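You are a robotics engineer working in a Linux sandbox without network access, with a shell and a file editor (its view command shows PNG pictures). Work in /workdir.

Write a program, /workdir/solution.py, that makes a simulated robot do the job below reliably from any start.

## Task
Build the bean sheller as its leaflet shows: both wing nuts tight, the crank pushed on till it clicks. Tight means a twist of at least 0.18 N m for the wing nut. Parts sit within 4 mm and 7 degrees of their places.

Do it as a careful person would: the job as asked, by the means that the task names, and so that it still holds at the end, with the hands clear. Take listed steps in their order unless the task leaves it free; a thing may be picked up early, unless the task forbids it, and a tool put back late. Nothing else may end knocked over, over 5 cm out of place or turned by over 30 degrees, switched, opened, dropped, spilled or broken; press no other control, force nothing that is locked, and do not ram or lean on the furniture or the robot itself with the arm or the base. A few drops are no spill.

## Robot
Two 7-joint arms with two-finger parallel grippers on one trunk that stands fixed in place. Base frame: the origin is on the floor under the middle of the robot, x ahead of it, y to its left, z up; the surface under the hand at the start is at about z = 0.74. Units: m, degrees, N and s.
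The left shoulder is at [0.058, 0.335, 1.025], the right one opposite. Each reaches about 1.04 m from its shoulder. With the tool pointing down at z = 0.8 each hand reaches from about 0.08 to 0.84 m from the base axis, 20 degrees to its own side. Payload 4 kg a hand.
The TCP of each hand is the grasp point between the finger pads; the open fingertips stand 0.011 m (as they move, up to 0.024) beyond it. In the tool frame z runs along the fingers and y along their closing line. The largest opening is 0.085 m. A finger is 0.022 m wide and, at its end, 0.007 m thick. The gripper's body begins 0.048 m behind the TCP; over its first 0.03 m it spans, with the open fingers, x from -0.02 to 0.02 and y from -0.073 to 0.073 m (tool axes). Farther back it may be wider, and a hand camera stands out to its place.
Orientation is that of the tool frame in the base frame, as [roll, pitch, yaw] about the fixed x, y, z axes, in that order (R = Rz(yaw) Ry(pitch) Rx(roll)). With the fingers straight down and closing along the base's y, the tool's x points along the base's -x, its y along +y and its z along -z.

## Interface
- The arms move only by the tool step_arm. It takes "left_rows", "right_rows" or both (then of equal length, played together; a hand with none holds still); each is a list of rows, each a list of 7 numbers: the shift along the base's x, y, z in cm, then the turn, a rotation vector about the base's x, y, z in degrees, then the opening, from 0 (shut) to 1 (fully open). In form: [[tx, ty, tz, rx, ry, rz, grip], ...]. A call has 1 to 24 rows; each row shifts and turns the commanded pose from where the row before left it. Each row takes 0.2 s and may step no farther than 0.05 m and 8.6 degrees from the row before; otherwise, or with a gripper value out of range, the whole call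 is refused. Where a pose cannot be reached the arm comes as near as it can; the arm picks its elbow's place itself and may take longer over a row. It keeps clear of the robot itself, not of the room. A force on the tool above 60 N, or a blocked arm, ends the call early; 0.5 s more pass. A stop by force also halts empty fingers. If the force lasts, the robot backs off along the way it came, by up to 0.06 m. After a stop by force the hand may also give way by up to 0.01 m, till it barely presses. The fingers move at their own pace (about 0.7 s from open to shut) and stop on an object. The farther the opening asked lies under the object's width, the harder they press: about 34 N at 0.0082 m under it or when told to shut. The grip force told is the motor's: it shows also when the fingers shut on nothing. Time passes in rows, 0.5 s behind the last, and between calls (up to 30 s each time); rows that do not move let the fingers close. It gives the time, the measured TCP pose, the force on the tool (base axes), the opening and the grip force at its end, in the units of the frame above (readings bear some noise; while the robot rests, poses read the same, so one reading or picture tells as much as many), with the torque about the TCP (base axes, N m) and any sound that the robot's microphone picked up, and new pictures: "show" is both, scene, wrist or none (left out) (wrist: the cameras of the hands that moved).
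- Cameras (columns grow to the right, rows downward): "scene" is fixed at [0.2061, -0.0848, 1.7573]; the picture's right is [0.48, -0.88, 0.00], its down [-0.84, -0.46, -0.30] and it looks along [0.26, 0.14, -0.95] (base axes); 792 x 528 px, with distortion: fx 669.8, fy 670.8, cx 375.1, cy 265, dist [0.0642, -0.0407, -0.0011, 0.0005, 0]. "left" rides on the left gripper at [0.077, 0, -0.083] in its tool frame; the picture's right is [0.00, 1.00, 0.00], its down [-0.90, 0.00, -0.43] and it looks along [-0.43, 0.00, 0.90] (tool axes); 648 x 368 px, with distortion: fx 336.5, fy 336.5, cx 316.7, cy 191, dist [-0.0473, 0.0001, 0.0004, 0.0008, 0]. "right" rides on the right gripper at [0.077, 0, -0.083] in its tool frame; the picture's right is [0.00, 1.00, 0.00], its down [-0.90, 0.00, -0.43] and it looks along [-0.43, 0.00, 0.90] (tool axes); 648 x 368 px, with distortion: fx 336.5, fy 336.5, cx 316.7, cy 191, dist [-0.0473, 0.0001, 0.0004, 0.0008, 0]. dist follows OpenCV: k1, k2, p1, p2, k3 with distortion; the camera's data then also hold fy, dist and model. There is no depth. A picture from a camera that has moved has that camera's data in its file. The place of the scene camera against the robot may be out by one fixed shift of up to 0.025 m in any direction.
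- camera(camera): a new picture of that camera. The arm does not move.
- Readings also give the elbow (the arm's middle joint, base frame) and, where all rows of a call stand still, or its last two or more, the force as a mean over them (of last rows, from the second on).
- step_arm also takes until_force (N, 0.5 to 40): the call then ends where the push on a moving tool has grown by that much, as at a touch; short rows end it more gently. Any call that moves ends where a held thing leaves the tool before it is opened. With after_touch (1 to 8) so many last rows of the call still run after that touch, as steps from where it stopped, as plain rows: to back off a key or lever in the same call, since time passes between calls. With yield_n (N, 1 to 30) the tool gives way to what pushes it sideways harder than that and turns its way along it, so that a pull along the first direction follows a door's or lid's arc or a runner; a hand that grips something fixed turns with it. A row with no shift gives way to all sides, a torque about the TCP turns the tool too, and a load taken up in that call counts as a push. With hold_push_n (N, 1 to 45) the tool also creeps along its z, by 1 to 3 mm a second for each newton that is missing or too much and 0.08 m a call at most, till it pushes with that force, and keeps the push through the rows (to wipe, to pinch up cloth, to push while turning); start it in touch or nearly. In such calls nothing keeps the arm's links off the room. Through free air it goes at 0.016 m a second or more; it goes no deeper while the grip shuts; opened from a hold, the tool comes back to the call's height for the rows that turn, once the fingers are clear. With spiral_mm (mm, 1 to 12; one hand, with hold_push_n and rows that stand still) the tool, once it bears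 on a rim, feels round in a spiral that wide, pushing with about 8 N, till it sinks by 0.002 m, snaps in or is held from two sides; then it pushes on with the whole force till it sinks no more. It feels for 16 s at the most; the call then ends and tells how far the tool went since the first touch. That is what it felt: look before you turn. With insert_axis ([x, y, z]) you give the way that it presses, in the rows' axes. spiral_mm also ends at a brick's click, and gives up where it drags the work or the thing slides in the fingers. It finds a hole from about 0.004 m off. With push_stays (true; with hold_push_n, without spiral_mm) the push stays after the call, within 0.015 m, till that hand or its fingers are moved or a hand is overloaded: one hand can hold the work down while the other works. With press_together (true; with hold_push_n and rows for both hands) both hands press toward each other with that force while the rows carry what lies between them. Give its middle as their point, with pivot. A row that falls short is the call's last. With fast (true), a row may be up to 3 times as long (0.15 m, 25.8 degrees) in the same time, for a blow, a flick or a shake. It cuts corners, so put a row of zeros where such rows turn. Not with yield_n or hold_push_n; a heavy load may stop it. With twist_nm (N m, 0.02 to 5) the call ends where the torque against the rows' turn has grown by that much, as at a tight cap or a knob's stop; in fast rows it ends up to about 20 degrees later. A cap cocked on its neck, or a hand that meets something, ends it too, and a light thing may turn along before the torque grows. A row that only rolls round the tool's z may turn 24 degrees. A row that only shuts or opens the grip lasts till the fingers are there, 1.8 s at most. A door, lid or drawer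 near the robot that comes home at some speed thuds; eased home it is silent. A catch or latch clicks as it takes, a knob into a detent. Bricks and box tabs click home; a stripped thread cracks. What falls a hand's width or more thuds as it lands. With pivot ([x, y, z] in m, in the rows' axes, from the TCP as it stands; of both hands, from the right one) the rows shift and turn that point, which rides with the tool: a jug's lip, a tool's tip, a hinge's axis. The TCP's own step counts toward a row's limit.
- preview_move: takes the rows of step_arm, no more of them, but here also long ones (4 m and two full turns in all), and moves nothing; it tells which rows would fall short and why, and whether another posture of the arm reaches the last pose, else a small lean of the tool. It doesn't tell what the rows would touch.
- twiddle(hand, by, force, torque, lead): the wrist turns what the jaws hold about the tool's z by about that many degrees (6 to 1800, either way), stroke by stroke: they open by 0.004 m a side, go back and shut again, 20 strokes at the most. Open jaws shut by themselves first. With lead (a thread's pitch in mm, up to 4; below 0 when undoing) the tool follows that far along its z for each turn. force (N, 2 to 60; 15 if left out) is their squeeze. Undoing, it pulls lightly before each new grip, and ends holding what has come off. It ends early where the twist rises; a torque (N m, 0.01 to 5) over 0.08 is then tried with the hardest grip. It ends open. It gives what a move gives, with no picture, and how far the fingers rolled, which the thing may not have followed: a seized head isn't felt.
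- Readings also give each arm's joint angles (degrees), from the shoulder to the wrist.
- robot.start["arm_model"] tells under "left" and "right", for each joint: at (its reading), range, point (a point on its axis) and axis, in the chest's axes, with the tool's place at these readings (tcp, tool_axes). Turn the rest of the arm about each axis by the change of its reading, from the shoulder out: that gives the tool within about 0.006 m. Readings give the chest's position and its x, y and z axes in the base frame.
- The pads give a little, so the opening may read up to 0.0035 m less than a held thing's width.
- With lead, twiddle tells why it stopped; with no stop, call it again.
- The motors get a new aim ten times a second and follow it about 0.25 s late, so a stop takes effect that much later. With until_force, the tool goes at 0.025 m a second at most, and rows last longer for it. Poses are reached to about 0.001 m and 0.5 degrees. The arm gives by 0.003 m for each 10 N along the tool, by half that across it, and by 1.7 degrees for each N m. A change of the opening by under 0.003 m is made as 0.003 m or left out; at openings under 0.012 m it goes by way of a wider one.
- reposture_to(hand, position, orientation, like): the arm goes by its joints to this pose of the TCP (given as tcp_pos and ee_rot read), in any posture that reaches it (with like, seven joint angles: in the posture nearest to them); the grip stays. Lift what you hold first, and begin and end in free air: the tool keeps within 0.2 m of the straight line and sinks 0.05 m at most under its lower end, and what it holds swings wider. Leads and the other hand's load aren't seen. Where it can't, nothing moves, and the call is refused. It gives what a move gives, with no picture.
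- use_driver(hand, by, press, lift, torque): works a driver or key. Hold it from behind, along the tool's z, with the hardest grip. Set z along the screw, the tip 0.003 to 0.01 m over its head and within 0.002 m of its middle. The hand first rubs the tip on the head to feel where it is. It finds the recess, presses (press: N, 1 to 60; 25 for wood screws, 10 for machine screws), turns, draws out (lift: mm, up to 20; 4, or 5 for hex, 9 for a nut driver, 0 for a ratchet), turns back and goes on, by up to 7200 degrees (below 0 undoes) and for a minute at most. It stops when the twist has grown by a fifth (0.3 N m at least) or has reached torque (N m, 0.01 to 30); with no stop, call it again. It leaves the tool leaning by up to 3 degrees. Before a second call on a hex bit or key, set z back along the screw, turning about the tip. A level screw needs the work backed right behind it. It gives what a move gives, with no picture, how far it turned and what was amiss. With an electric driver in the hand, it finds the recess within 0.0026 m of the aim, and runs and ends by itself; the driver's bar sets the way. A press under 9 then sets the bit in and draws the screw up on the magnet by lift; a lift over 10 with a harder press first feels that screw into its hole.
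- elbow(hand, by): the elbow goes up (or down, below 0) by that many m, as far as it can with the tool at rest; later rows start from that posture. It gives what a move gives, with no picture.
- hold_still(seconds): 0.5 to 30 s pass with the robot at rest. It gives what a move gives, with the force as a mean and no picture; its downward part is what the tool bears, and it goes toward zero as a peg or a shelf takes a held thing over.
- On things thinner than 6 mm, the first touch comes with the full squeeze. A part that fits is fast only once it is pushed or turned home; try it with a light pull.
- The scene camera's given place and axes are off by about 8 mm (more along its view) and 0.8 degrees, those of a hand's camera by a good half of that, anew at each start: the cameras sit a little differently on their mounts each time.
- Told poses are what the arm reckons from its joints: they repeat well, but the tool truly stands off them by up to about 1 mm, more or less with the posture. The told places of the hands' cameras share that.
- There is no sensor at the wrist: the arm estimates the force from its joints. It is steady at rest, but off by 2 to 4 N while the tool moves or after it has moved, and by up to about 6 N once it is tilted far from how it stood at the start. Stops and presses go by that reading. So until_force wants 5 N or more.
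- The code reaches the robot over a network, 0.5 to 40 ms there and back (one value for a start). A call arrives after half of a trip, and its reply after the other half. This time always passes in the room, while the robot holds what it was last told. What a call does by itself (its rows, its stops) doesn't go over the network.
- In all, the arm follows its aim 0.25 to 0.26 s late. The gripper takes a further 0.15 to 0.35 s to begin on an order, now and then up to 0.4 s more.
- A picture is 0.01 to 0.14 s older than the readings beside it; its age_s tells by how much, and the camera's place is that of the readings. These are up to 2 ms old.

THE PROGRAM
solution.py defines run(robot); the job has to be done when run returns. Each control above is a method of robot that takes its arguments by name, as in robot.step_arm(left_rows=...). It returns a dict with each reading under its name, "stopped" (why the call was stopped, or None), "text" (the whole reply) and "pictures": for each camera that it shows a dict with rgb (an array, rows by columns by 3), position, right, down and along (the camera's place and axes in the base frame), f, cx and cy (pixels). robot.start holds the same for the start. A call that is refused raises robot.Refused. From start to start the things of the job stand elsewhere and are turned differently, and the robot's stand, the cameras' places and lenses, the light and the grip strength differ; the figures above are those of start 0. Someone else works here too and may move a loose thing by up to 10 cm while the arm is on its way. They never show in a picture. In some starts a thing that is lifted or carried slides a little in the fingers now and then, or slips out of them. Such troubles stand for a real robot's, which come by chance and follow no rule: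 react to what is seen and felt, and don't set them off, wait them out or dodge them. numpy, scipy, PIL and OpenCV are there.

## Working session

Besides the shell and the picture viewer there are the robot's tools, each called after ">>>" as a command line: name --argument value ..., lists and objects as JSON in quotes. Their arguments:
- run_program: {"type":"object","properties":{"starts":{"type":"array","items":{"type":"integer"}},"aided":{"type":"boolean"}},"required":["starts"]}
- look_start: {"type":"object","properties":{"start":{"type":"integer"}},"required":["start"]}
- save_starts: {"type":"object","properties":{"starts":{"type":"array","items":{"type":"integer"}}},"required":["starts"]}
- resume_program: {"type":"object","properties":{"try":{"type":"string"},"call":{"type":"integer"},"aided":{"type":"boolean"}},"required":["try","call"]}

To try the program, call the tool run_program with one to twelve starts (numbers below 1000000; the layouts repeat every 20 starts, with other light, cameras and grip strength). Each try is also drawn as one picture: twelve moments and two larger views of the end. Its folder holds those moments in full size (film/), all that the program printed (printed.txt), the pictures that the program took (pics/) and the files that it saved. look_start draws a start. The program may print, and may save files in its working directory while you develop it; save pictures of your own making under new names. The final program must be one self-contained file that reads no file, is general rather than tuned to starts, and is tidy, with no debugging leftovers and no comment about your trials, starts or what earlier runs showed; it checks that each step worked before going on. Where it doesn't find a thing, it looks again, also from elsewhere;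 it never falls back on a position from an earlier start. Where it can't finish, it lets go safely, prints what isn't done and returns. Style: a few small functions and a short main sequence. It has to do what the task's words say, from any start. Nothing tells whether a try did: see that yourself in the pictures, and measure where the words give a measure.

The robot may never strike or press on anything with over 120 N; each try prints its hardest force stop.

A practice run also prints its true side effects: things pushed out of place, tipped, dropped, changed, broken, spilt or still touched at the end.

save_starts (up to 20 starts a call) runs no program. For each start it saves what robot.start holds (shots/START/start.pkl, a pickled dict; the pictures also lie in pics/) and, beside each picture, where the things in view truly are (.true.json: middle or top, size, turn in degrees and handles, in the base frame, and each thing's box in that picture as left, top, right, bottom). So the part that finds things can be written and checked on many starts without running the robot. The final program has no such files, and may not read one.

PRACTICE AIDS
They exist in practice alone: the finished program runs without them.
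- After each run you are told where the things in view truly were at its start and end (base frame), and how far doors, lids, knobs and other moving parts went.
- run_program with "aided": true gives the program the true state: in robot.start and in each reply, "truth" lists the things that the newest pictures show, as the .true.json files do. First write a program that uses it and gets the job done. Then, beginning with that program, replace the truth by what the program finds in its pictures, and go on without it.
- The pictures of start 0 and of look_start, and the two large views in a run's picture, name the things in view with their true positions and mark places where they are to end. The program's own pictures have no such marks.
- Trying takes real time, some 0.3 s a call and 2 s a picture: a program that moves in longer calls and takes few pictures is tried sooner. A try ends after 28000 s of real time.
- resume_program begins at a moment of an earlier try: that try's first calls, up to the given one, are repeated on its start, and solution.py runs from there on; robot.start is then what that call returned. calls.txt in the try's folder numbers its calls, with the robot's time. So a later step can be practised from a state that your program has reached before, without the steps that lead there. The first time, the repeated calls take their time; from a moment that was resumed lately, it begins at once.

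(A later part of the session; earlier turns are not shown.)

```bash
cd /workdir/dev; cat src/80_steps.py; cat e6.py e7.py harness.py build.py ed.py
```

```text
# ---------------------------------------------------------------- handling parts

IN_HAND = spread((1, 0.5, 0.8), (1, 3, 1))
ON_BASE = spread((1, 1, 0.7), 0.2)
SEATED = spread((0.7, 0.7, 0.1), (0.2, 0.2, 1))
SLIDES = grid(np.arange(-10, 10.5), [0], np.arange(-6, 14.5))
PITCH, TIGHT = 1, 0.42
PLAY = grid(np.arange(-1.5, 2), np.arange(-1.5, 2), [0])


def look_at_load(bench, arm):
    """A view in which the hold on the load has been measured afresh."""
    view, shape, pinch = arm.look(), arm.load.kind.held, Z * 12
    tool, view.tool = view.tool, pose()
    swings = sorted(np.arange(-8, 9) * np.clip(90 / shape.radius, 1.5, 3), key=abs)
    trials = [pose(pinch, turn(Y, swing)) @ pose(-pinch) @ arm.hold for swing in swings]
    trials += [arm.hold @ pose(R=turn(Z, a)) for a in range(-24, 25, 6) if arm.load.kind is NUT]
    others = [(other, inv(tool) @ T) for other, T in bench.fixtures() if clearance(hand_at(tool, arm.width), [(other, T)], 25) < 25]
    hold, seen = locate(shape, trials, SLIDES, [view], others, IN_HAND, apply(inv(arm.hold), pinch))
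    note("in hand", show(pose(Z * -12) @ hold @ inv(arm.hold) @ pose(Z * 12)), seen, arm.width, wrong(arm.load, tool @ hold, tool))  # dev
    arm.hold, view.tool = hold, tool
    if seen < 0.12:
        raise Snag(f"the {arm.load.kind.name} does not sit in the fingers as it should")
    return view


def take(bench, move):
    """Picks the part up and lifts it."""
    arm, part, site = move.arm, move.part, move.start
    grasp = inv(site.part) @ site.tool
    arm.grip(site.opening)
    arm.travel(backed(site.tool, HOVER), site.reach(arm)[1])
    T, edges = bench.check(part, site.part, [arm.look()], FLAT)
    note("before grasp", show(T) - show(site.part), edges, wrong(part, T))  # dev
    if edges < SEEN or apart(T @ grasp, site.tool)[0] > 5:
        raise Snag(f"the {part.kind.name} is not where it was")
    part.T = T
    arm.move(backed(T @ grasp, 35))
    arm.move(T @ grasp, 3, until_force=7)
    arm.settle(T @ grasp)
    arm.grip(site.width - 9)
    note("gripped", arm.width, arm.read("grip_force"), arm.force, show(inv(T @ grasp) @ arm.tool))  # dev
    if abs(arm.width - site.width + 0.5) > min(3.5, site.width / 2):
        raise Snag(f"the {part.kind.name} is not between the fingers")
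    arm.load, arm.hold = part, shifted(inv(grasp), (inv(arm.tool) @ T @ grasp)[:3, 3] * (1, 0, 1))
    arm.move(shifted(arm.tool, Z * 25), 5)
    look_at_load(bench, arm)


def seat_as_seen(bench, arm, seat):
    """The correction that takes the seat's drawn place to where this arm finds it now."""
    view = look_at_load(bench, arm)
    load = [(arm.load.kind.shape, view.tool @ arm.hold)]
    fix, share = fit(BASE, pose(), [view], bench.things() + load, prior=ON_BASE, pivot=seat.T[:3, 3])
    note("base seen", show(inv(seat.T) @ fix @ seat.T), share)  # dev
    if seat.mate:
        mate = seat.mate.part
        T, share = fit(mate.kind.shape, fix @ mate.T, [view], [(BASE, fix), *bench.things(mate), *load], (4, 3, 3, 2, 2, 2), SEATED)
        note("mate seen", show(inv(mate.T) @ inv(fix) @ T), share)  # dev
        fix = T @ inv(mate.T)
    return fix


def bring(bench, move):
    """Carries the load to the mouth of its seat and gives its goal there."""
    arm, seat = move.arm, move.seat
    way = seat.way - Z * (move.end.part[2, 3] - seat.T[2, 3])
    hover = shifted(move.end.part, way[0] + seat.out * 20) @ inv(arm.hold)
    arm.travel(hover, arm.reach([hover, move.end.part @ inv(arm.hold)])[1])
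    goal = seat_as_seen(bench, arm, seat) @ move.end.part
    for by in [*way[:-1], way[-1] + seat.out * 8]:
        arm.move(shifted(goal, by) @ inv(arm.hold), 4, until_force=8)
    arm.move(shifted(goal, way[-1] + seat.out * 3) @ inv(arm.hold))
    arm.settle(shifted(goal, way[-1] + seat.out * 3) @ inv(arm.hold))
    return goal


def shortfall(arm, seat, goal):
    return (arm.carried[:3, 3] - goal[:3, 3]) @ seat.out


def sink(arm, seat, goal):
    """Eases the load toward its goal, and lightly onto its seat, till it is there or bears on something; tells how far it is short."""
    beyond = 1.5 * ((goal[:3, 3] - seat.T[:3, 3]) @ seat.out < 2) + 0.3 * (seat.push - 6)
    stopped = arm.carry(shifted(goal, -seat.out * beyond), 2, until_force=seat.push)
    note("sink", stopped and stopped[:60], show(inv(goal) @ arm.carried), arm.force)  # dev
    return shortfall(arm, seat, goal)


def feel_round(arm, seat, goal):
    """Lets the load find its way in from where it bears on a rim; gives the goal in line with that."""
    arm.look()  # dev
    arm.play([np.zeros(6)] * 2, hold_push_n=8, spiral_mm=4, insert_axis=(arm.chain.frame[:3, :3].T @ -seat.out).tolist())
    note("spiral", show(inv(goal) @ arm.carried), arm.force)  # dev
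    return pose(arm.carried[:3, 3] - seat.out * shortfall(arm, seat, goal), goal[:3, :3])


def insert(arm, seat, goal):
    """Lowers the load to its goal; tells whether it got there."""
    for _ in range(4):
        if (short := sink(arm, seat, goal)) < 7 and len(seat.nudges):
            for nudge in seat.nudges:
                stopped = arm.carry(shifted(goal, nudge + seat.out * (max(0, shortfall(arm, seat, goal)) - 1.5)), 1, until_force=10)
                note("nudge", bool(stopped), show(inv(goal) @ arm.carried), arm.force)  # dev
            short = sink(arm, seat, shifted(goal, seat.nudges[-1]))
        if short < 2:
            return True
        goal = feel_round(arm, seat, goal)
    return False


def let_go(arm, opening):
    arm.relax()
    part, part.T = arm.load, arm.carried
    arm.load = None
    arm.grip(opening)
    arm.move(backed(arm.tool, 25), 5)
    arm.move(backed(arm.tool, HOVER - 25))
    return part


def set_down(bench, arm, site):
    hover = shifted(site.part, Z * 35) @ inv(arm.hold)
    arm.travel(hover, arm.reach([hover, site.tool])[1])
    stopped = arm.carry(shifted(site.part, -Z * 3), 2, until_force=5)
    note("set down", stopped and stopped[:60], show(inv(site.part) @ arm.carried), arm.force)  # dev
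    part = let_go(arm, site.opening)
    part.T, part.studied = site.part, False


def inspect(bench, arm, part, seat, T):
    """Whether two views show the part in its seat, at T; else the part is taken to be where they do show it."""
    shape, others, centre = part.kind.shape, bench.fixtures(part), apply(T, part.kind.shape.centre)
    views = [arm.look(), arm.look_at(centre, 130 + 1.5 * shape.radius, -60 * np.sign(round(centre[1] / 30) or arm.side), -20)]
    for view in views:
        view.tool = inv(fit(BASE, pose(), [view], [*others[1:], (shape, T)], prior=ON_BASE, pivot=centre)[0]) @ view.tool
    trials = [shifted(T, seat.out * z) for z in range(0, part.kind.fall + 12, 2)]
    trials += [pose(centre + Z * 2.6, turn(X, s * 3)) @ pose(-centre) @ T for s in BOTH if shape.radius > 50]
    found, seen = locate(shape, trials, PLAY, views, others, spread((0.8, 0.8, 2), 2), shape.centre, 0.003)
    moved = apply(found - T, shape.corners) + 0
    note("seated", show(pose(-centre) @ found @ inv(T) @ pose(centre)), seen, np.max(moved @ seat.out), wrong(part, T))  # dev
    part.T = T
    return True


def press_home(arm, part):
    """Presses the part down with the shut fingertips."""
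    top = apply(part.T, part.kind.shape.corners)[:, 2].max()
    tool = pose((*part.centre[:2], top + tip_reach(4)), upright(-arm.tool[:3, 2]) @ arm.tool[:3, :3])
    arm.grip(4)
    arm.move(backed(tool, 16))
    stopped = arm.step(backed(tool, -6), 2, until_force=16)
    note("pressed", bool(stopped), show(inv(tool) @ arm.tool), arm.force)  # dev
    arm.move(backed(tool, 45))
    arm.grip(WIDEST)


def put_in(bench, move):
    arm, seat = move.arm, move.seat
    if not insert(arm, seat, bring(bench, move)):
        raise Snag(f"the {seat.kind.name} does not go in")
    part = let_go(arm, move.end.opening)
    R = upright(part.T[:3, 2]) @ part.T[:3, :3] if seat.kind is NUT else move.end.part[:3, :3]
    part.T = pose(move.end.part[:3, 3] + Z * (seat.T[2, 3] - move.end.part[2, 3]), R)
    if seat.kind is BUFFER:
        press_home(arm, part)
    if inspect(bench, arm, part, seat, part.T):
        part.seat, seat.part = seat, part


def best_posture(bench, tools):
    """Of these tool poses, the one that an arm can come down on best: that arm, the pose and the joint angles above it."""
    options = [(arm, tool, *arm.reach([backed(tool, 30), tool])) for arm in bench.arms for tool in tools]
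    arm, tool, cost, joints = min(options, key=lambda o: o[2] + (0 if o[3] is None else np.abs(o[3][6]) / 30))
    if joints is None:
        raise Snag("neither arm can reach the place")
    return arm, tool, joints


def comes_tight(arm):
    """Whether the twist on the nut holds up as it is turned on by small steps."""
    twists = []
    while len(twists) < 8:
        arm.roll(3, 3)
        twists.append(arm.twist)
        note("twist", arm.twist, arm.width)  # dev
        if len(twists) > 1 and min(twists[-2:]) > TIGHT:
            return True
    return False


def screw_down(bench, nut):
    """Turns the nut down its stud by half turns of the wings until it is tight."""
    arm, halfway, joints = best_posture(bench, [nut.T @ pose(Z * (11.2 + tip_reach(3)), turn(Z, 90 * s) @ DOWN) for s in BOTH])
    tool = halfway @ pose(R=turn(Z, -90))
    arm.grip(46)
    arm.travel(backed(halfway, 30), joints)
    arm.roll(-90, 22.5)
    for _ in range(24):
        arm.move(tool, 5)
        arm.settle(tool)
        arm.grip(0)
        if not 2 < arm.width < 7:
            raise Snag("the wings are not between the fingers")
        turned = 0
        while turned < 175 and arm.roll(180 - turned, 10, PITCH / 2 * (1 - turned / 180), twist_nm=TIGHT):
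            tight, turned = comes_tight(arm), apart(tool, arm.tool)[1]
            note("stopped", tight, turned, show(arm.tool), wrong(nut, nut.T))  # dev
            if tight:
                nut.T = pose(np.r_[nut.T[:2, 3], PLATE_TOP], arm.tool[:3, :3] @ DOWN)
                arm.grip(20)
                return arm.move(backed(arm.tool, HOVER))
        arm.grip(46)
        arm.roll(-180, 22.5)
        tool = backed(tool, -PITCH / 2 * (tool[2, 3] - tip_reach(3) > PLATE_TOP + 11.2))
    raise Snag("the wing nut does not come tight")


def put_aside(bench, arm):
    """Sets the load down on a free spot, however it is held."""
    kind = arm.load.kind
    options = sites(kind, spot_goals(bench, arm.load, kind.rests), inv(arm.hold), arm.width, bench.solids(), LIFT, 0.5)
    if not (best := best_site(arm, options, np.inf)):
        raise Snag(f"there is no room to put the {kind.name} down")
    set_down(bench, arm, best[1])


def recover(bench, move):
    """Frees the hand after a snag and finds out afresh where the loose parts are."""
    arm, point = move.arm, move.arm.tool[:3, 3]
    arm.look()  # dev
    with suppress(Snag):
        arm.relax()
    if arm.load and arm.pinching:
        with suppress(Snag):
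            return put_aside(bench, arm)
    if arm.load:
        bench.parts.remove(arm.load)
        arm.load = None
    arm.grip(max(arm.opening, min(move.start.opening, arm.width + 16)))
    arm.step(backed(arm.tool, 25), 5)
    bench.look_around(arm.tool[:3, 3])


def fit_in(bench, seat):
    for _ in range(8):
        move = next_move(bench, seat, bench.candidates(seat.kind))
        note("move", seat.kind.name, move.arm.name, round(move.cost, 1), show(move.start.tool), show(move.end.tool), bool(move.seat))  # dev
        try:
            take(bench, move)
            put_in(bench, move) if move.seat else set_down(bench, move.arm, move.end)
        except Snag as snag:
            note("SNAG", snag)  # dev
            recover(bench, move)
        if seat.part:
            return
    raise Snag(f"the {seat.kind.name} could not be fitted")
def run(robot):
    b,S=begin(robot)
    try:
        for i,seat in enumerate(S[:15]):
            if seat.part: continue
            fit_in(b,seat);b.arms[0].grip(b.arms[0].opening);save(b,S,f'{i} {seat.kind.name}')
    except Snag as e: print('snag',e);note('SNAG',e)
    print('cpu',time.process_time())
def run(robot):
    b,S=begin(robot)
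    try:
        for i,seat in enumerate(S[:18]):
            if seat.part: continue
            fit_in(b,seat)
            if seat.kind is NUT: screw_down(b,seat.part)
            b.arms[0].grip(b.arms[0].opening);save(b,S,f'{i} {seat.kind.name}')
        seat=S[18]
        move = next_move(b, seat,b.candidates(seat.kind))
        note("move", seat.kind.name, move.arm.name, round(move.cost, 1), show(move.start.tool), show(move.end.tool), bool(move.seat))
        take(b,move);arm=move.arm
        goal=bring(b,move);arm.look();arm.grip(arm.opening);save(b,S,'crank before shaft')
        sink(arm,seat,goal);arm.look()
    except Snag as e: print('snag',e);note('SNAG',e)
    print('cpu',time.process_time())


# ================= dev harness
import pickle, time, json, os, sys, glob, traceback
np.set_printoptions(precision=2,suppress=True,linewidth=200)
SPY=None
def show(T): return np.r_[T[:3,3],np.degrees(rotvec(T[:3,:3]))].round(2)
def note(*a):
    with open('log.txt','a') as f:
        print(f'[{SPY.n} {SPY.t:.0f}s]',*[round(float(x),2) if isinstance(x,(float,np.floating)) else x for x in a],file=f)
def wrong(part,T,tool=None):
    L=SPY.truth
    if isinstance(L,dict): L=L.get('things') or [t for l in L.values() for t in l]
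    L=[t for t in L or [] if part.kind.name in t['name']]
    if not L: return ''
    o=inv(SPY.bench.arms[0].chain.frame)[:3,3];o=np.array([round((o[0]-3)/50)*50+3,round((o[1]-40)/50)*50+40,766])
    c=apply(T,part.kind.shape.centre);t=min(L,key=lambda t:np.linalg.norm(np.array(t['centre'])*1000-o-c));e=np.array(t['centre'])*1000-o-c
    return f"TRUE {(e if tool is None else e@tool[:3,:3]).round(1)} tilt {t.get('tilt')} vs {np.degrees(np.arccos(min(1,abs(T[2,2])))):.0f}"
class Spy:
    def __init__(s,robot):
        global SPY
        s._r=robot;s.n=0;s.start=robot.start;s.Refused=robot.Refused;s.t=robot.start['time_s'];s.bench=None;s.truth=None;SPY=s
    def __getattr__(s,k):
        f=getattr(s._r,k)
        def g(**kw):
            s.n+=1
            r=f(**kw);s.t=r.get('time_s',s.t)
            if k=='camera': s.truth=r.get('truth')
            h=kw.get('hand') or kw.get('camera') or ('left' if 'left_rows' in kw else 'right')
            ls=[l for l in r['text'].split('\n') if not l.startswith(('left_','right_','time_s','chest','truth'))]
            with open('texts.txt','a') as o: print(s.n,k,h,{a:b for a,b in kw.items() if 'rows' not in a and a not in('hand','camera','like','position','orientation','insert_axis')},'|',' / '.join(ls)[:500],*[r.get(f'{h}_{x}') for x in('tcp_pos','ft_force','wrist_torque','gripper_width','grip_force')],file=o)
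            if k=='camera' and s.bench:
                a=next(a for a in s.bench.arms if a.name==kw['camera'])
                with open('shots.pkl','ab') as o: pickle.dump(dict(n=s.n,arm=a.name,tool=a.tool,mount=a.mount.copy(),width=a.width,load=a.load and a.load.kind.name,hold=a.hold,parts=[(p.kind.name,p.T) for p in s.bench.parts if p is not a.load]),o)
            return r
        return g
def save(b,S,tag):
    st=dict(t=SPY.t,n=SPY.n,tag=tag,pos=[b.reading['left_tcp_pos'],b.reading['right_tcp_pos']],leaf=b.leaflet,
        arms=[(a.chain.frame,a.mount,a.opening,a.load and b.parts.index(a.load),a.hold) for a in b.arms],
        parts=[(p.kind.name,p.T,p.seat and S.index(p.seat)+1) for p in b.parts],model={k:SPY.start[k] for k in ('arm_model','chest position')})
    pickle.dump(st,open(f'state_{SPY.n:04d}.pkl','wb'));note('== saved',tag)
def restore(robot,S):
    for f in sorted(glob.glob('/workdir/runs/*/state_*.pkl'))[::-1]:
        st=pickle.load(open(f,'rb'))
        if abs(st['t']-robot.start['time_s'])<1 and np.allclose(st['pos'],[robot.start['left_tcp_pos'],robot.start['right_tcp_pos']],atol=1e-3): break
    else: raise Exception('no state')
    robot.start=dict(robot.start,**st['model']);robot.n=st['n'];b=Bench(robot);K={k.name:k for k in KIT};b.leaflet=st['leaf']
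    for name,T,i in st['parts']:
        p=Part(K[name],T);b.parts.append(p)
        if i: p.seat=S[i-1];S[i-1].part=p
    for a,(fr,m,o,l,h) in zip(b.arms,st['arms']):
        a.chain.frame,a.mount,a.opening,a.hold=fr,m,o,h;a.load=None if l is None else b.parts[l]
    note('restored',f);return b
def begin(robot):
    robot=Spy(robot);S=seats()
    if robot.t>0: b=robot.bench=restore(robot,S)
    else:
        b=robot.bench=Bench(robot);b.survey();b.arms[0].grip(b.arms[0].opening);save(b,S,'survey')
    return b,S
import sys,glob,re
t=''.join(open(f).read() for f in sorted(glob.glob('/workdir/dev/src/*.py')))
if sys.argv[1]=='final': t=''.join(l for l in t.splitlines(True) if not l.rstrip().endswith('# dev'))
else: t+=open('/workdir/dev/harness.py').read()+open(f'/workdir/dev/{sys.argv[1]}').read()
compile(t,'s','exec');open('/workdir/solution.py','w').write(t);print(len(t.splitlines()),'lines')
import glob
def sub(f,a,b,n=1):
    f=glob.glob(f'/workdir/dev/src/{f}*')[0] if f[0].isdigit() else f
    t=open(f).read();assert a in t,(f,a);open(f,'w').write(t.replace(a,b,n))
def cut(f,a,b,new):
    'replace from a up to (not including) b'
    f=glob.glob(f'/workdir/dev/src/{f}*')[0] if f[0].isdigit() else f
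    t=open(f).read();i=t.index(a);j=t.index(b,i+1) if b else len(t);open(f,'w').write(t[:i]+new+t[j:])
```

```bash
cd /workdir; ls; ls runs | head -100; ls runs/012_start36 | head -40; ls *.png dev/*.png /tmp/*.png 2>/dev/null | head -80
```

```text
dev
pics
runs
shots
solution.py
start0
003_start0
004_start0
005_start0
006_start0
007_start6
008_start20
008_start21
008_start22
008_start23
008_start24
008_start25
008_start27
008_start28
008_start29
008_start30
009_start31
009_start32
009_start33
009_start34
009_start35
009_start36
009_start37
009_start38
009_start39
010_start20
010_start36
010_start37
010_start38
011_start0
011_start21
011_start22
011_start23
011_start24
011_start25
011_start36
011_start37
012_start0
012_start21
012_start22
012_start23
012_start36
012_start6
013_start36
014_start36
015_start36
016_start36
017_start36
018_start36
calls.txt
film
film.png
log.txt
pics
printed.txt
shots.pkl
solution.py
state_0039.pkl
state_0072.pkl
state_0104.pkl
state_0139.pkl
state_0194.pkl
state_0231.pkl
state_0266.pkl
state_0303.pkl
state_0340.pkl
state_0377.pkl
state_0411.pkl
state_0442.pkl
state_0473.pkl
state_0508.pkl
state_0544.pkl
state_0578.pkl
texts.txt
```

```bash
cd /workdir/dev; cat dry.py shots.py v1.py v2.py n2.py; cat dry.txt | head -80
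```

```text
from tools import *
import sys
src('10','20','30','35','40','50','60','70',g=globals())
def note(*a): pass
def show(T): return np.r_[T[:3,3],np.degrees(rotvec(T[:3,:3]))].round(1)
class Fake:
    class Refused(Exception): pass
    def __init__(s,n):
        s.start=pickle.load(open(f'/workdir/shots/{n}/start.pkl','rb'));s.r=dict(s.start);s.c={};s.q={};s.t=0
        for a in ('left','right'):
            s.c[a]=Chain(s.start['arm_model'][a],s.start['chest position']);s.c[a].frame=pose();s.q[a]=np.array(s.start[a+'_joint angles']);s.up(a)
    def up(s,a):
        T=s.c[a].forward(s.q[a])[0];s.r=dict(s.r)
        s.r.update({a+'_tcp_pos':T[:3,3]/1000,a+'_ee_rot':Rotation.from_matrix(T[:3,:3]).as_euler('xyz',degrees=True),a+'_joint angles':s.q[a],'stopped':None});return s.r
    def step_arm(s,**k):
        a='left' if 'left_rows' in k else 'right';rows=np.array(k[a+'_rows']);T=s.c[a].forward(s.q[a])[0]
        for r in rows:
            T=twisted(T,np.r_[r[:3]*10,np.radians(r[3:6])]);s.q[a]=s.c[a].follow(s.q[a],T,1)
            if s.c[a].slack(s.q[a])<0: print('   LIMIT',a,s.q[a])
        s.t+=0.2*len(rows)+.5
        s.r[a+'_gripper_width']=max(rows[-1,6]*0.085,getattr(s,'w',0)/1000);return s.up(a)
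    def reposture_to(s,hand,position,like,orientation):
        q=s.c[hand].follow(np.array(like),pose(np.array(position)*1000,Rotation.from_euler('xyz',orientation,degrees=True).as_matrix()))
        s.t+=np.abs(q-s.q[hand]).max()/20+.5;s.q[hand]=q;return s.up(hand)
ONLY=[x for x in os.environ.get("ONLY","").split(",") if x]
RUNS=sorted(glob.glob('/workdir/runs/00[789]_*'))
def one(i):
    run=RUNS[i];n=int(run.split('start')[1])%20;out=[];t00=time.time()
    R=Fake(n);b=Bench(R);b.reading=R.r
    cal=pickle.load(open('cal.pkl','rb'))
    for a in b.arms: a.chain.frame=inv(cal[run,a.name][0])
    b.leaflet=pickle.load(open('leaf.pkl','rb'))[run];K={k.name:k for k in KIT}
    b.parts=[Part(K[f[0]],levelled(K[f[0]],f[1])) for f in pickle.load(open(f'found_{run[-7:]}.pkl','rb'))]
    for a in b.arms: a.park()
    tl=lambda T:int(round(np.degrees(np.arccos(np.clip(-T[2,2],-1,1)))))
    for seat in seats():
        if ONLY and seat.kind.name not in ONLY:
            p=b.loose(seat.kind)[0];p.T,p.seat=seat.T,seat;continue
        for k in range(4):
            t0=time.time()
            try: m=next_move(b,seat,b.loose(seat.kind))
            except Snag as e:
                out.append(f'  FAIL {e}');p=b.loose(seat.kind)[0];p.T,p.seat=seat.T,seat;break
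            a=m.arm;err=''
            try:
                a.grip(m.start.opening);a.travel(backed(m.start.tool,HOVER),m.start.reach(a)[1]);a.move(m.start.tool)
                R.w=m.start.width;a.grip(0);a.load,a.hold=m.part,inv(m.start.tool)@m.start.part;a.move(shifted(a.tool,Z*25))
                G=seat.T@inv(seat.T)@m.end.tool
                top=shifted(m.end.tool,(seat.way[0]+seat.out*20-Z*(m.end.part[2,3]-seat.T[2,3])) if m.seat else Z*30)
                a.travel(top,a.reach([top,m.end.tool])[1]);a.move(m.end.tool)
            except Snag as e: err='SNAG '+str(e)
            a.load=None;R.w=0;m.part.T,m.part.seat=m.end.part,m.seat
            if m.seat: m.part.T=shifted(m.end.part,Z*(seat.T[2,3]-m.end.part[2,3]))
            a.grip(m.end.opening)
            if not err: a.move(backed(a.tool,HOVER))
            H=inv(m.start.part)@m.start.tool
            out.append(f"  {seat.kind.name:14s}{a.name[0]} cost {m.cost:4.1f} ({m.start.room[0]:.1f} {m.end.room[0]:.1f}) w {m.start.width} open {m.start.opening} {m.end.opening} lean {tl(m.start.tool)} {tl(m.end.tool)} tip {backed(H,-tip_reach(m.start.width))[:3,3].round()} "+(f"fall {m.end.part[2,3]-seat.T[2,3]:.0f}" if m.seat else f"spot {m.end.part[:2,3].round()}")+f" {time.time()-t0:.1f}s {err}")
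            if m.seat: break
            if k==3: out.append('  FAIL loop');m.part.T,m.part.seat=seat.T,seat
    return '\n'.join([f'{run[-7:]} sim {R.t:.0f} cpu {time.time()-t00:.0f}']+out)
if __name__=='__main__':
    from multiprocessing import Pool
    cv2.setNumThreads(1)
    with Pool(2) as p:
        for t in p.imap(one,[int(a) for a in sys.argv[1:]]): print(t,flush=True)
from tools import *
src('10','20','30','35',g=globals())
KN={k.name:k for k in KIT}
def show(T): return np.r_[T[:3,3],np.degrees(rotvec(T[:3,:3]))].round(2)
def shots(run):
    run=run if run[0]=='/' else '/workdir/runs/'+run
    S=[];f=open(run+'/shots.pkl','rb')
    while True:
        try: S.append(pickle.load(f))
        except EOFError: break
    fs=[p for p in sorted(glob.glob(run+'/pics/*t.png'),key=lambda p:int(os.path.basename(p).split('_')[0]))][-len(S):]
    for s,p in zip(S,fs): s['file']=p
    return {s['n']:s for s in S}
def view(s): return View(loadpic(s['file']),s['tool'],s['mount'],s['width'])
def draw(s,k=1.4,model=True,crop=None):
    v=view(s);im=cv2.resize(v.rgb,None,fx=k,fy=k,interpolation=cv2.INTER_CUBIC)
    items=[(BASE,pose())]+[(KN[n].shape,T) for n,T in s['parts']]+([(KN[s['load']].shape,s['tool']@s['hold'])] if s['load'] else [])
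    if model:
        for it in items:
            for p in (v.project(v.edge_points(*it,[o for o in items if o is not it])[0])+.5)*k-.5: cv2.circle(im,(int(p[0]*8),int(p[1]*8)),6,(255,0,255),-1,cv2.LINE_AA,3)
    if crop: im=im[int(crop[1]*k):int(crop[3]*k),int(crop[0]*k):int(crop[2]*k)].copy()
    cv2.putText(im,str(s['n']),(5,20),0,.7,(255,255,0),2)
    return im
if __name__=='__main__':
    import sys
    a=sys.argv[1:];model='m' in a;a=[x for x in a if x!='m'];ims=[]
    for x in a:
        if '_' in x: S=shots(x)
        else: ims.append(draw(S[max(n for n in S if n<=int(x))],1.2 if len(a)<7 else .8,model))
    sheet(ims,cols=2 if len(a)<7 else 3)
from shots import *
import sys
ims=[]
for a in sys.argv[1:]:
    run,n,*p=a.split(':');S=shots(run);s=S[max(k for k in S if k<=int(n))];v=view(s)
    P=np.array([float(x) for x in p[0].split(',')]);c=v.project(P[:3]);r=P[3]*336/np.linalg.norm(v.camera[:3,3]-P[:3])
    k=400/(2*r);M=np.array([[k,0,200-k*c[0]],[0,k,200-k*c[1]]])
    im=cv2.warpAffine(v.rgb,M,(400,400),flags=cv2.INTER_CUBIC);im=(255*(im/255.)**0.8).astype(np.uint8)
    if len(p)>1:
        items=[(BASE,pose())]+[(KN[n].shape,T) for n,T in s['parts']]+([(KN[s['load']].shape,s['tool']@s['hold'])] if s['load'] else [])
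        for it in items:
            for q in v.project(v.edge_points(*it,[o for o in items if o is not it])[0])@M[:,:2].T+M[:,2]: cv2.circle(im,(int(q[0]*8),int(q[1]*8)),6,(255,0,255),-1,cv2.LINE_AA,3)
    cv2.putText(im,f'{run[-2:]} {s["n"]}',(5,20),0,.6,(255,255,0),2);ims.append(im)
sheet(ims,cols=4)
from shots import *
import sys
# in-hand crops: run:n[:m]
ims=[]
for a in sys.argv[1:]:
    run,n,*p=a.split(':');S=shots(run);s=S[max(k for k in S if k<=int(n))];v=view(s)
    sh=KN[s['load']].shape;T=s['tool']@s['hold'];P=apply(s['tool'],(0,0,18));c=v.project(P);r=float(p[0] if p and p[0] else 25)*336/np.linalg.norm(v.camera[:3,3]-P)
    k=400/(2*r);M=np.array([[k,0,200-k*c[0]],[0,k,200-k*c[1]]])
    im=cv2.warpAffine(v.rgb,M,(400,400),flags=cv2.INTER_CUBIC);im=(255*(im/255.)**0.8).astype(np.uint8)
    if len(p)<2:
        for q in v.project(v.edge_points(sh,T)[0])@M[:,:2].T+M[:,2]: cv2.circle(im,(int(q[0]*8),int(q[1]*8)),7,(0,255,255),-1,cv2.LINE_AA,3)
    cv2.putText(im,f'{run[-2:]} {s["n"]}',(5,20),0,.6,(255,255,0),2);ims.append(im)
sheet(ims,cols=4)
from shots import *
import re,sys
def grab(runs,k):
    out=[]
    for run in runs:
        S=shots(run)
        for l in open(f'/workdir/runs/{run}/log.txt'):
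            m=re.search(r'\] move (.*?) (left|right) \S+ \[(.*?)\]',l)
            if m: kk=m.group(1);tp=np.array(m.group(3).split(),float)[:3]
            m=re.search(r'^\[(\d+) .*(before grasp|in hand|seated)',l)
            if m and kk==k and int(m.group(1)) in S:
                s=S[int(m.group(1))]
                T=s['tool']@s['hold'] if s['load']==k else min((T for n,T in s['parts'] if n==k),key=lambda T:np.linalg.norm(apply(T,KN[k].shape.centre)-(tp if m.group(2)[0]=='b' else 0)))
                out.append((run,s,T,m.group(2)))
    return out
if __name__=='__main__':
    G=grab(['012_start0','012_start23','012_start6'],'pod pan')
    sheet([overlay(view(s),[(PAN.shape,T)],size=530,draw=d) for r,s,T,w in G[:5]+[G[-4]] for d in (False,)],cols=3)
_start6 sim 495 cpu 61
  side frame    l cost  1.4 (0.0 0.0) w 60 open 76 76 lean 0 0 tip [ 0. -0. 91.] fall 0 0.8s 
  side frame    l cost  1.7 (0.0 0.0) w 60 open 76 76 lean 0 0 tip [ 0. -0. 91.] fall 0 0.6s 
  brass bearing r cost  8.8 (0.0 2.2) w 24 open 40 40 lean 0 0 tip [-4. -0.  6.] fall 3 9.2s 
  brass bearing r cost  6.9 (0.1 0.0) w 24 open 40 40 lean 1 0 tip [-0. -0.  4.] fall 27 3.7s 
  black roller  l cost  0.8 (0.0 0.0) w 30 open 46 46 lean 0 0 tip [ -0.   6. -14.] fall 0 0.7s 
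  white bearing l cost  3.0 (0.0 0.7) w 24 open 40 40 lean 15 15 tip [-4. -0. 13.] fall 0 5.0s 
  white bearing r cost  3.0 (0.0 0.0) w 24 open 40 40 lean 1 0 tip [ 0. -0. 13.] fall 6 2.0s 
  white roller  l cost  0.8 (0.0 0.0) w 30 open 46 46 lean 0 0 tip [  0.   6. -14.] fall 0 0.7s 
  black bearing r cost  6.8 (0.0 0.7) w 24 open 40 40 lean 15 15 tip [-1.  0.  6.] fall 9 8.8s 
  black bearing r cost  6.4 (0.7 0.7) w 24 open 40 40 lean 15 15 tip [-1. -0.  6.] fall 6 6.0s 
  red buffer    r cost  7.6 (0.0 1.3) w 16 open 32 32 lean 15 15 tip [-0.  5. 13.] fall 6 4.2s 
  red buffer    r cost  6.5 (0.0 2.8) w 16 open 32 32 lean 0 0 tip [-0. -0. 10.] fall 6 2.4s 
  pod pan       l cost  5.6 (0.0 0.8) w 3 open 19 19 lean 1 0 tip [26. -0.  8.] fall 0 1.2s 
  feed chute    l cost  2.5 (0.0 0.0) w 56 open 72 72 lean 16 15 tip [ 4.  0. 48.] fall 0 1.1s 
  top plate     l cost  1.7 (0.0 0.0) w 56 open 72 72 lean 0 0 tip [-0. -0. -3.] fall 0 0.9s 
  wing nut      r cost 12.5 (1.8 0.6) w 35 open 51 51 lean 45 45 tip [-0.  0.  9.] spot [-160.    0.] 3.9s 
  wing nut      l cost  1.8 (0.0 0.0) w 35 open 51 51 lean 0 0 tip [-0. -0.  6.] fall 0 1.2s 
  wing nut      r cost 14.6 (2.0 0.6) w 35 open 51 51 lean 45 45 tip [-0.  0.  9.] spot [-160.    0.] 4.5s 
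  wing nut      r cost  1.7 (0.0 0.0) w 35 open 51 51 lean 0 0 tip [-0. -0.  6.] fall 0 0.5s 
  gear guard    l cost  6.3 (0.0 0.0) w 44 open 60 60 lean 15 15 tip [ 0.  3. 95.] fall 0 1.8s 
  crank         r cost 12.5 (3.0 3.0) w 20 open 36 36 lean 15 15 tip [-0. -1. -3.] fall 0 1.1s 
start20 sim 502 cpu 65
  side frame    l cost  1.8 (0.0 0.0) w 60 open 76 76 lean 0 0 tip [-0. -0. 91.] fall 0 0.8s 
  side frame    l cost  1.2 (0.0 0.0) w 60 open 76 76 lean 0 0 tip [-0. -0. 91.] fall 0 0.6s 
  brass bearing l cost  7.6 (0.3 0.0) w 24 open 40 40 lean 1 0 tip [-0.  0.  4.] fall 27 6.6s 
  brass bearing r cost 13.5 (2.2 1.7) w 24 open 40 40 lean 21 15 tip [3. 0. 5.] fall 9 25.0s 
  black roller  l cost  0.8 (0.0 0.0) w 30 open 46 46 lean 1 0 tip [ -0.   6. -14.] fall 0 0.7s 
  white bearing l cost  1.6 (0.0 0.7) w 24 open 40 40 lean 1 0 tip [ 0.  0. 13.] fall 3 1.5s 
  white bearing r cost  1.7 (0.0 0.0) w 24 open 40 40 lean 0 0 tip [ 0. -0. 18.] fall 0 1.2s 
  white roller  l cost  1.0 (0.0 0.0) w 30 open 46 46 lean 0 0 tip [ -0.   6. -14.] fall 0 0.7s 
  black bearing r cost  5.0 (0.0 0.7) w 24 open 40 40 lean 0 0 tip [0. 0. 5.] fall 9 4.0s 
  black bearing r cost  4.2 (0.0 0.7) w 24 open 40 40 lean 0 0 tip [-0.  0.  6.] fall 6 1.9s 
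  red buffer    r cost  6.3 (0.0 2.8) w 16 open 32 32 lean 0 0 tip [-0. -0. 10.] fall 6 2.8s 
  red buffer    r cost  7.8 (0.8 1.5) w 16 open 32 32 lean 0 0 tip [-0. -0. 13.] fall 6 3.0s 
  pod pan       r cost  4.6 (0.0 0.8) w 3 open 19 19 lean 0 0 tip [26. -0.  8.] fall 0 1.3s 
  feed chute    l cost  1.1 (0.0 0.1) w 56 open 72 72 lean 1 0 tip [-0. -0. 48.] fall 0 0.7s 
  top plate     l cost  4.3 (0.0 0.0) w 56 open 72 72 lean 0 0 tip [ 0. -0. -3.] fall 0 2.2s 
  wing nut      l cost 12.0 (1.8 0.6) w 35 open 51 51 lean 45 45 tip [0. 0. 9.] spot [-160.    0.] 2.1s 
  wing nut      l cost  1.9 (0.0 0.0) w 35 open 51 51 lean 0 0 tip [ 0. -0.  6.] fall 0 1.3s 
  wing nut      l cost 15.6 (2.2 0.8) w 19 open 35 35 lean 17 0 tip [ 4. -4.  9.] spot [-153.   -7.] 3.3s 
  wing nut      r cost 12.7 (2.0 0.6) w 35 open 51 51 lean 45 45 tip [-0.  0.  9.] spot [-160.    0.] 2.2s 
  wing nut      l cost  1.9 (0.0 0.0) w 35 open 51 51 lean 0 0 tip [-0. -0.  6.] fall 0 0.7s 
  gear guard    l cost  0.6 (0.0 0.0) w 44 open 60 60 lean 0 0 tip [-0. -2. 84.] fall 0 0.4s 
  crank         r cost 13.2 (3.0 3.0) w 20 open 36 36 lean 15 15 tip [ 0. -1. -3.] fall 0 1.1s 
start21 sim 572 cpu 59
  side frame    r cost  1.6 (0.0 0.0) w 60 open 76 76 lean 0 0 tip [ 0.  0. 91.] fall 0 0.7s 
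  side frame    r cost  2.7 (0.0 0.0) w 60 open 76 76 lean 15 15 tip [ 0.  2. 91.] fall 0 1.0s 
  brass bearing r cost  6.7 (0.0 0.0) w 24 open 40 40 lean 1 0 tip [0. 0. 5.] fall 27 4.1s 
  brass bearing r cost  6.7 (0.1 0.0) w 24 open 40 40 lean 1 0 tip [ 0. -0.  4.] fall 27 3.8s 
  black roller  r cost  4.8 (2.0 0.0) w 30 open 46 46 lean 15 15 tip [ 0.  8. -9.] fall 0 1.9s 
  white bearing r cost  1.9 (0.0 0.7) w 24 open 40 40 lean 0 0 tip [ 0. -0. 13.] fall 3 1.6s 
  white bearing r cost  2.8 (0.0 0.7) w 24 open 40 40 lean 15 15 tip [-4. -0. 13.] fall 0 3.0s 
  white roller  r cost  0.8 (0.0 0.0) w 30 open 46 46 lean 0 0 tip [  0.   6. -14.] fall 0 0.7s 
  black bearing r cost  4.7 (0.0 1.2) w 24 open 40 40 lean 0 0 tip [-0. -0.  6.] fall 6 3.9s 
  black bearing r cost  5.7 (1.5 0.7) w 24 open 33 40 lean 0 0 tip [-0. -0.  6.] fall 6 5.1s 
  red buffer    r cost  6.4 (0.0 2.8) w 16 open 32 32 lean 0 0 tip [-0. -0. 10.] fall 6 2.8s 
  red buffer    r cost  6.5 (0.0 2.8) w 16 open 32 32 lean 0 0 tip [ 0. -0. 10.] fall 6 2.6s 
  pod pan       l cost  5.4 (0.0 0.8) w 3 open 19 19 lean 0 0 tip [25.  0.  8.] fall 0 1.8s 
  feed chute    l cost  1.0 (0.0 0.1) w 56 open 72 72 lean 1 0 tip [ 0. -0. 48.] fall 0 1.1s 
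  top plate     r cost  1.6 (0.0 0.0) w 56 open 72 72 lean 0 0 tip [-0. -0. -3.] fall 0 0.6s 
  wing nut      r cost  4.6 (0.0 0.0) w 35 open 51 51 lean 0 0 tip [ 0. -3. 15.] spot [-160.  -10.] 4.2s 
  wing nut      r cost 12.7 (2.0 0.6) w 35 open 51 51 lean 45 45 tip [-0.  0.  9.] spot [-160.    0.] 2.2s 
  wing nut      l cost  1.6 (0.0 0.0) w 35 open 51 51 lean 0 0 tip [ 0. -0.  6.] fall 0 0.7s 
  wing nut      r cost 16.9 (1.8 1.5) w 19 open 35 35 lean 8 15 tip [-5. -3.  9.] spot [-160.   10.] 4.5s 
  wing nut      r cost 15.6 (2.8 0.0) w 35 open 51 51 lean 60 30 tip [0. 2. 9.] spot [-160.    0.] 3.7s 
  wing nut      r cost  1.9 (0.0 0.0) w 35 open 51 51 lean 0 0 tip [ 0. -0.  6.] fall 0 0.6s 
  gear guard    l cost  4.6 (0.0 0.0) w 44 open 60 60 lean 1 0 tip [ 0.  4. 98.] spot [-160.  -56.] 2.6s 
  gear guard    r cost  9.9 (1.2 0.0) w 44 open 60 60 lean 30 60 tip [ 0.  3. 95.] spot [-158.   -2.] 2.4s 
  gear guard    l cost  1.0 (0.0 0.0) w 44 open 60 60 lean 0 0 tip [ 0. -2. 84.] fall 0 1.6s 
  crank         r cost 13.2 (3.0 3.0) w 20 open 36 36 lean 15 15 tip [ 0. -1. -3.] fall 0 1.1s 
start22 sim 621 cpu 57
  side frame    l cost  2.0 (0.0 0.0) w 60 open 76 76 lean 0 0 tip [-0. -0. 91.] fall 0 0.9s 
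  side frame    l cost  1.1 (0.0 0.0) w 60 open 76 76 lean 0 0 tip [-0. -0. 91.] fall 0 0.7s 
  brass bearing l cost  6.9 (0.1 0.0) w 24 open 40 40 lean 1 0 tip [0. 0. 4.] fall 27 4.7s 
  brass bearing l cost  6.9 (0.3 0.0) w 24 open 40 40 lean 1 0 tip [ 0. -0.  4.] fall 27 4.0s 
  black roller  l cost  0.7 (0.0 0.0) w 30 open 46 46 lean 0 0 tip [ -0.   6. -14.] fall 0 0.7s 
  white bearing l cost  2.9 (0.0 0.7) w 24 open 40 40 lean 15 15 tip [-4. -0. 13.] fall 0 3.8s 
  white bearing r cost  1.8 (0.0 0.0) w 24 open 40 40 lean 1 0 tip [ 0. -0. 18.] fall 0 1.3s 
  white roller  l cost  0.8 (0.0 0.0) w 30 open 46 46 lean 1 0 tip [  0.   6. -14.] fall 0 0.6s 
```

```bash
cd /workdir; cat dev/tools.py; ls pics shots | head -40; for s in 0 21 22 23 36 6; do echo $s; ls runs/012_start$s/state* | tail -1; tail -2 runs/012_start$s/calls.txt | cut -c1-200; tail -1 runs/012_start$s/log.txt; done; cat runs/012_start36/printed.txt | head
```

```text
import json,glob,os,pickle,time
from PIL import Image
import numpy as np,cv2
np.set_printoptions(precision=2,suppress=True,linewidth=170)
def loadpic(png):
    c=json.load(open(png[:-4]+'.json')); c['rgb']=np.array(Image.open(png).convert('RGB')); return c
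def overlay(view,items,size=400,pad=12,others=(),crop=None,draw=True):
    P=[view.project(view.edge_points(s,T,others)[0]) for s,T in items]
    A=np.concatenate(P)
    if len(A)==0: return np.zeros((size,size,3),np.uint8)
    c=(A.min(0)+A.max(0))/2;r=(A.max(0)-A.min(0)).max()/2+pad
    if crop is not None: c,r=np.array(crop[:2],float),crop[2]
    k=size/(2*r)
    M=np.array([[-k,0,size/2+k*c[0]],[0,-k,size/2+k*c[1]]])
    im=cv2.warpAffine(view.rgb,M,(size,size),flags=cv2.INTER_CUBIC)
    im=(255*(im/255.)**0.8).astype(np.uint8)
    if draw:
      for p in A@M[:,:2].T+M[:,2]: cv2.circle(im,(int(round(p[0]*8)),int(round(p[1]*8))),7,(255,0,255),-1,cv2.LINE_AA,3)
    return im
def sheet(ims,out='/workdir/pics/a.png',cols=4):
    h=max(i.shape[0] for i in ims);w=max(i.shape[1] for i in ims)
    W=np.zeros((h*((len(ims)+cols-1)//cols),w*min(cols,len(ims)),3),np.uint8)
    for i,im in enumerate(ims): W[i//cols*h:i//cols*h+im.shape[0],i%cols*w:i%cols*w+im.shape[1]]=im
    Image.fromarray(W).save(out)
def src(*names,g=None):
    for n in names:
        for f in sorted(glob.glob(f'/workdir/dev/src/{n}*.py')): exec(compile(open(f).read(),f,'exec'),g)
pics:
a.png
b.png
c.png
leaf.png
leaf2.png
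m0.png
m1.png

shots:
0
1
10
11
12
13
14
15
16
17
18
19
2
3
4
5
6
7
8
9
0
runs/012_start0/state_0659.pkl
658 1339.5 s camera
659 1340.5 s step_arm
[659 1340s] == saved 14 top plate
21
runs/012_start21/state_0572.pkl
571 1146.8 s camera
572 1147.9 s step_arm
[572 1148s] == saved 14 top plate
22
runs/012_start22/state_0589.pkl
588 1220.1 s camera
589 1221.2 s step_arm
[589 1221s] == saved 14 top plate
23
runs/012_start23/state_0567.pkl
563 1106.0 s camera
564 1107.0 s step_arm
[567 1107s] == saved 14 top plate
36
runs/012_start36/state_0578.pkl
577 1147.7 s camera
578 1148.8 s step_arm
[578 1149s] == saved 14 top plate
6
runs/012_start6/state_0597.pkl
595 1135.4 s camera
596 1136.5 s step_arm
[597 1136s] == saved 14 top plate
cpu 159.064693096
```

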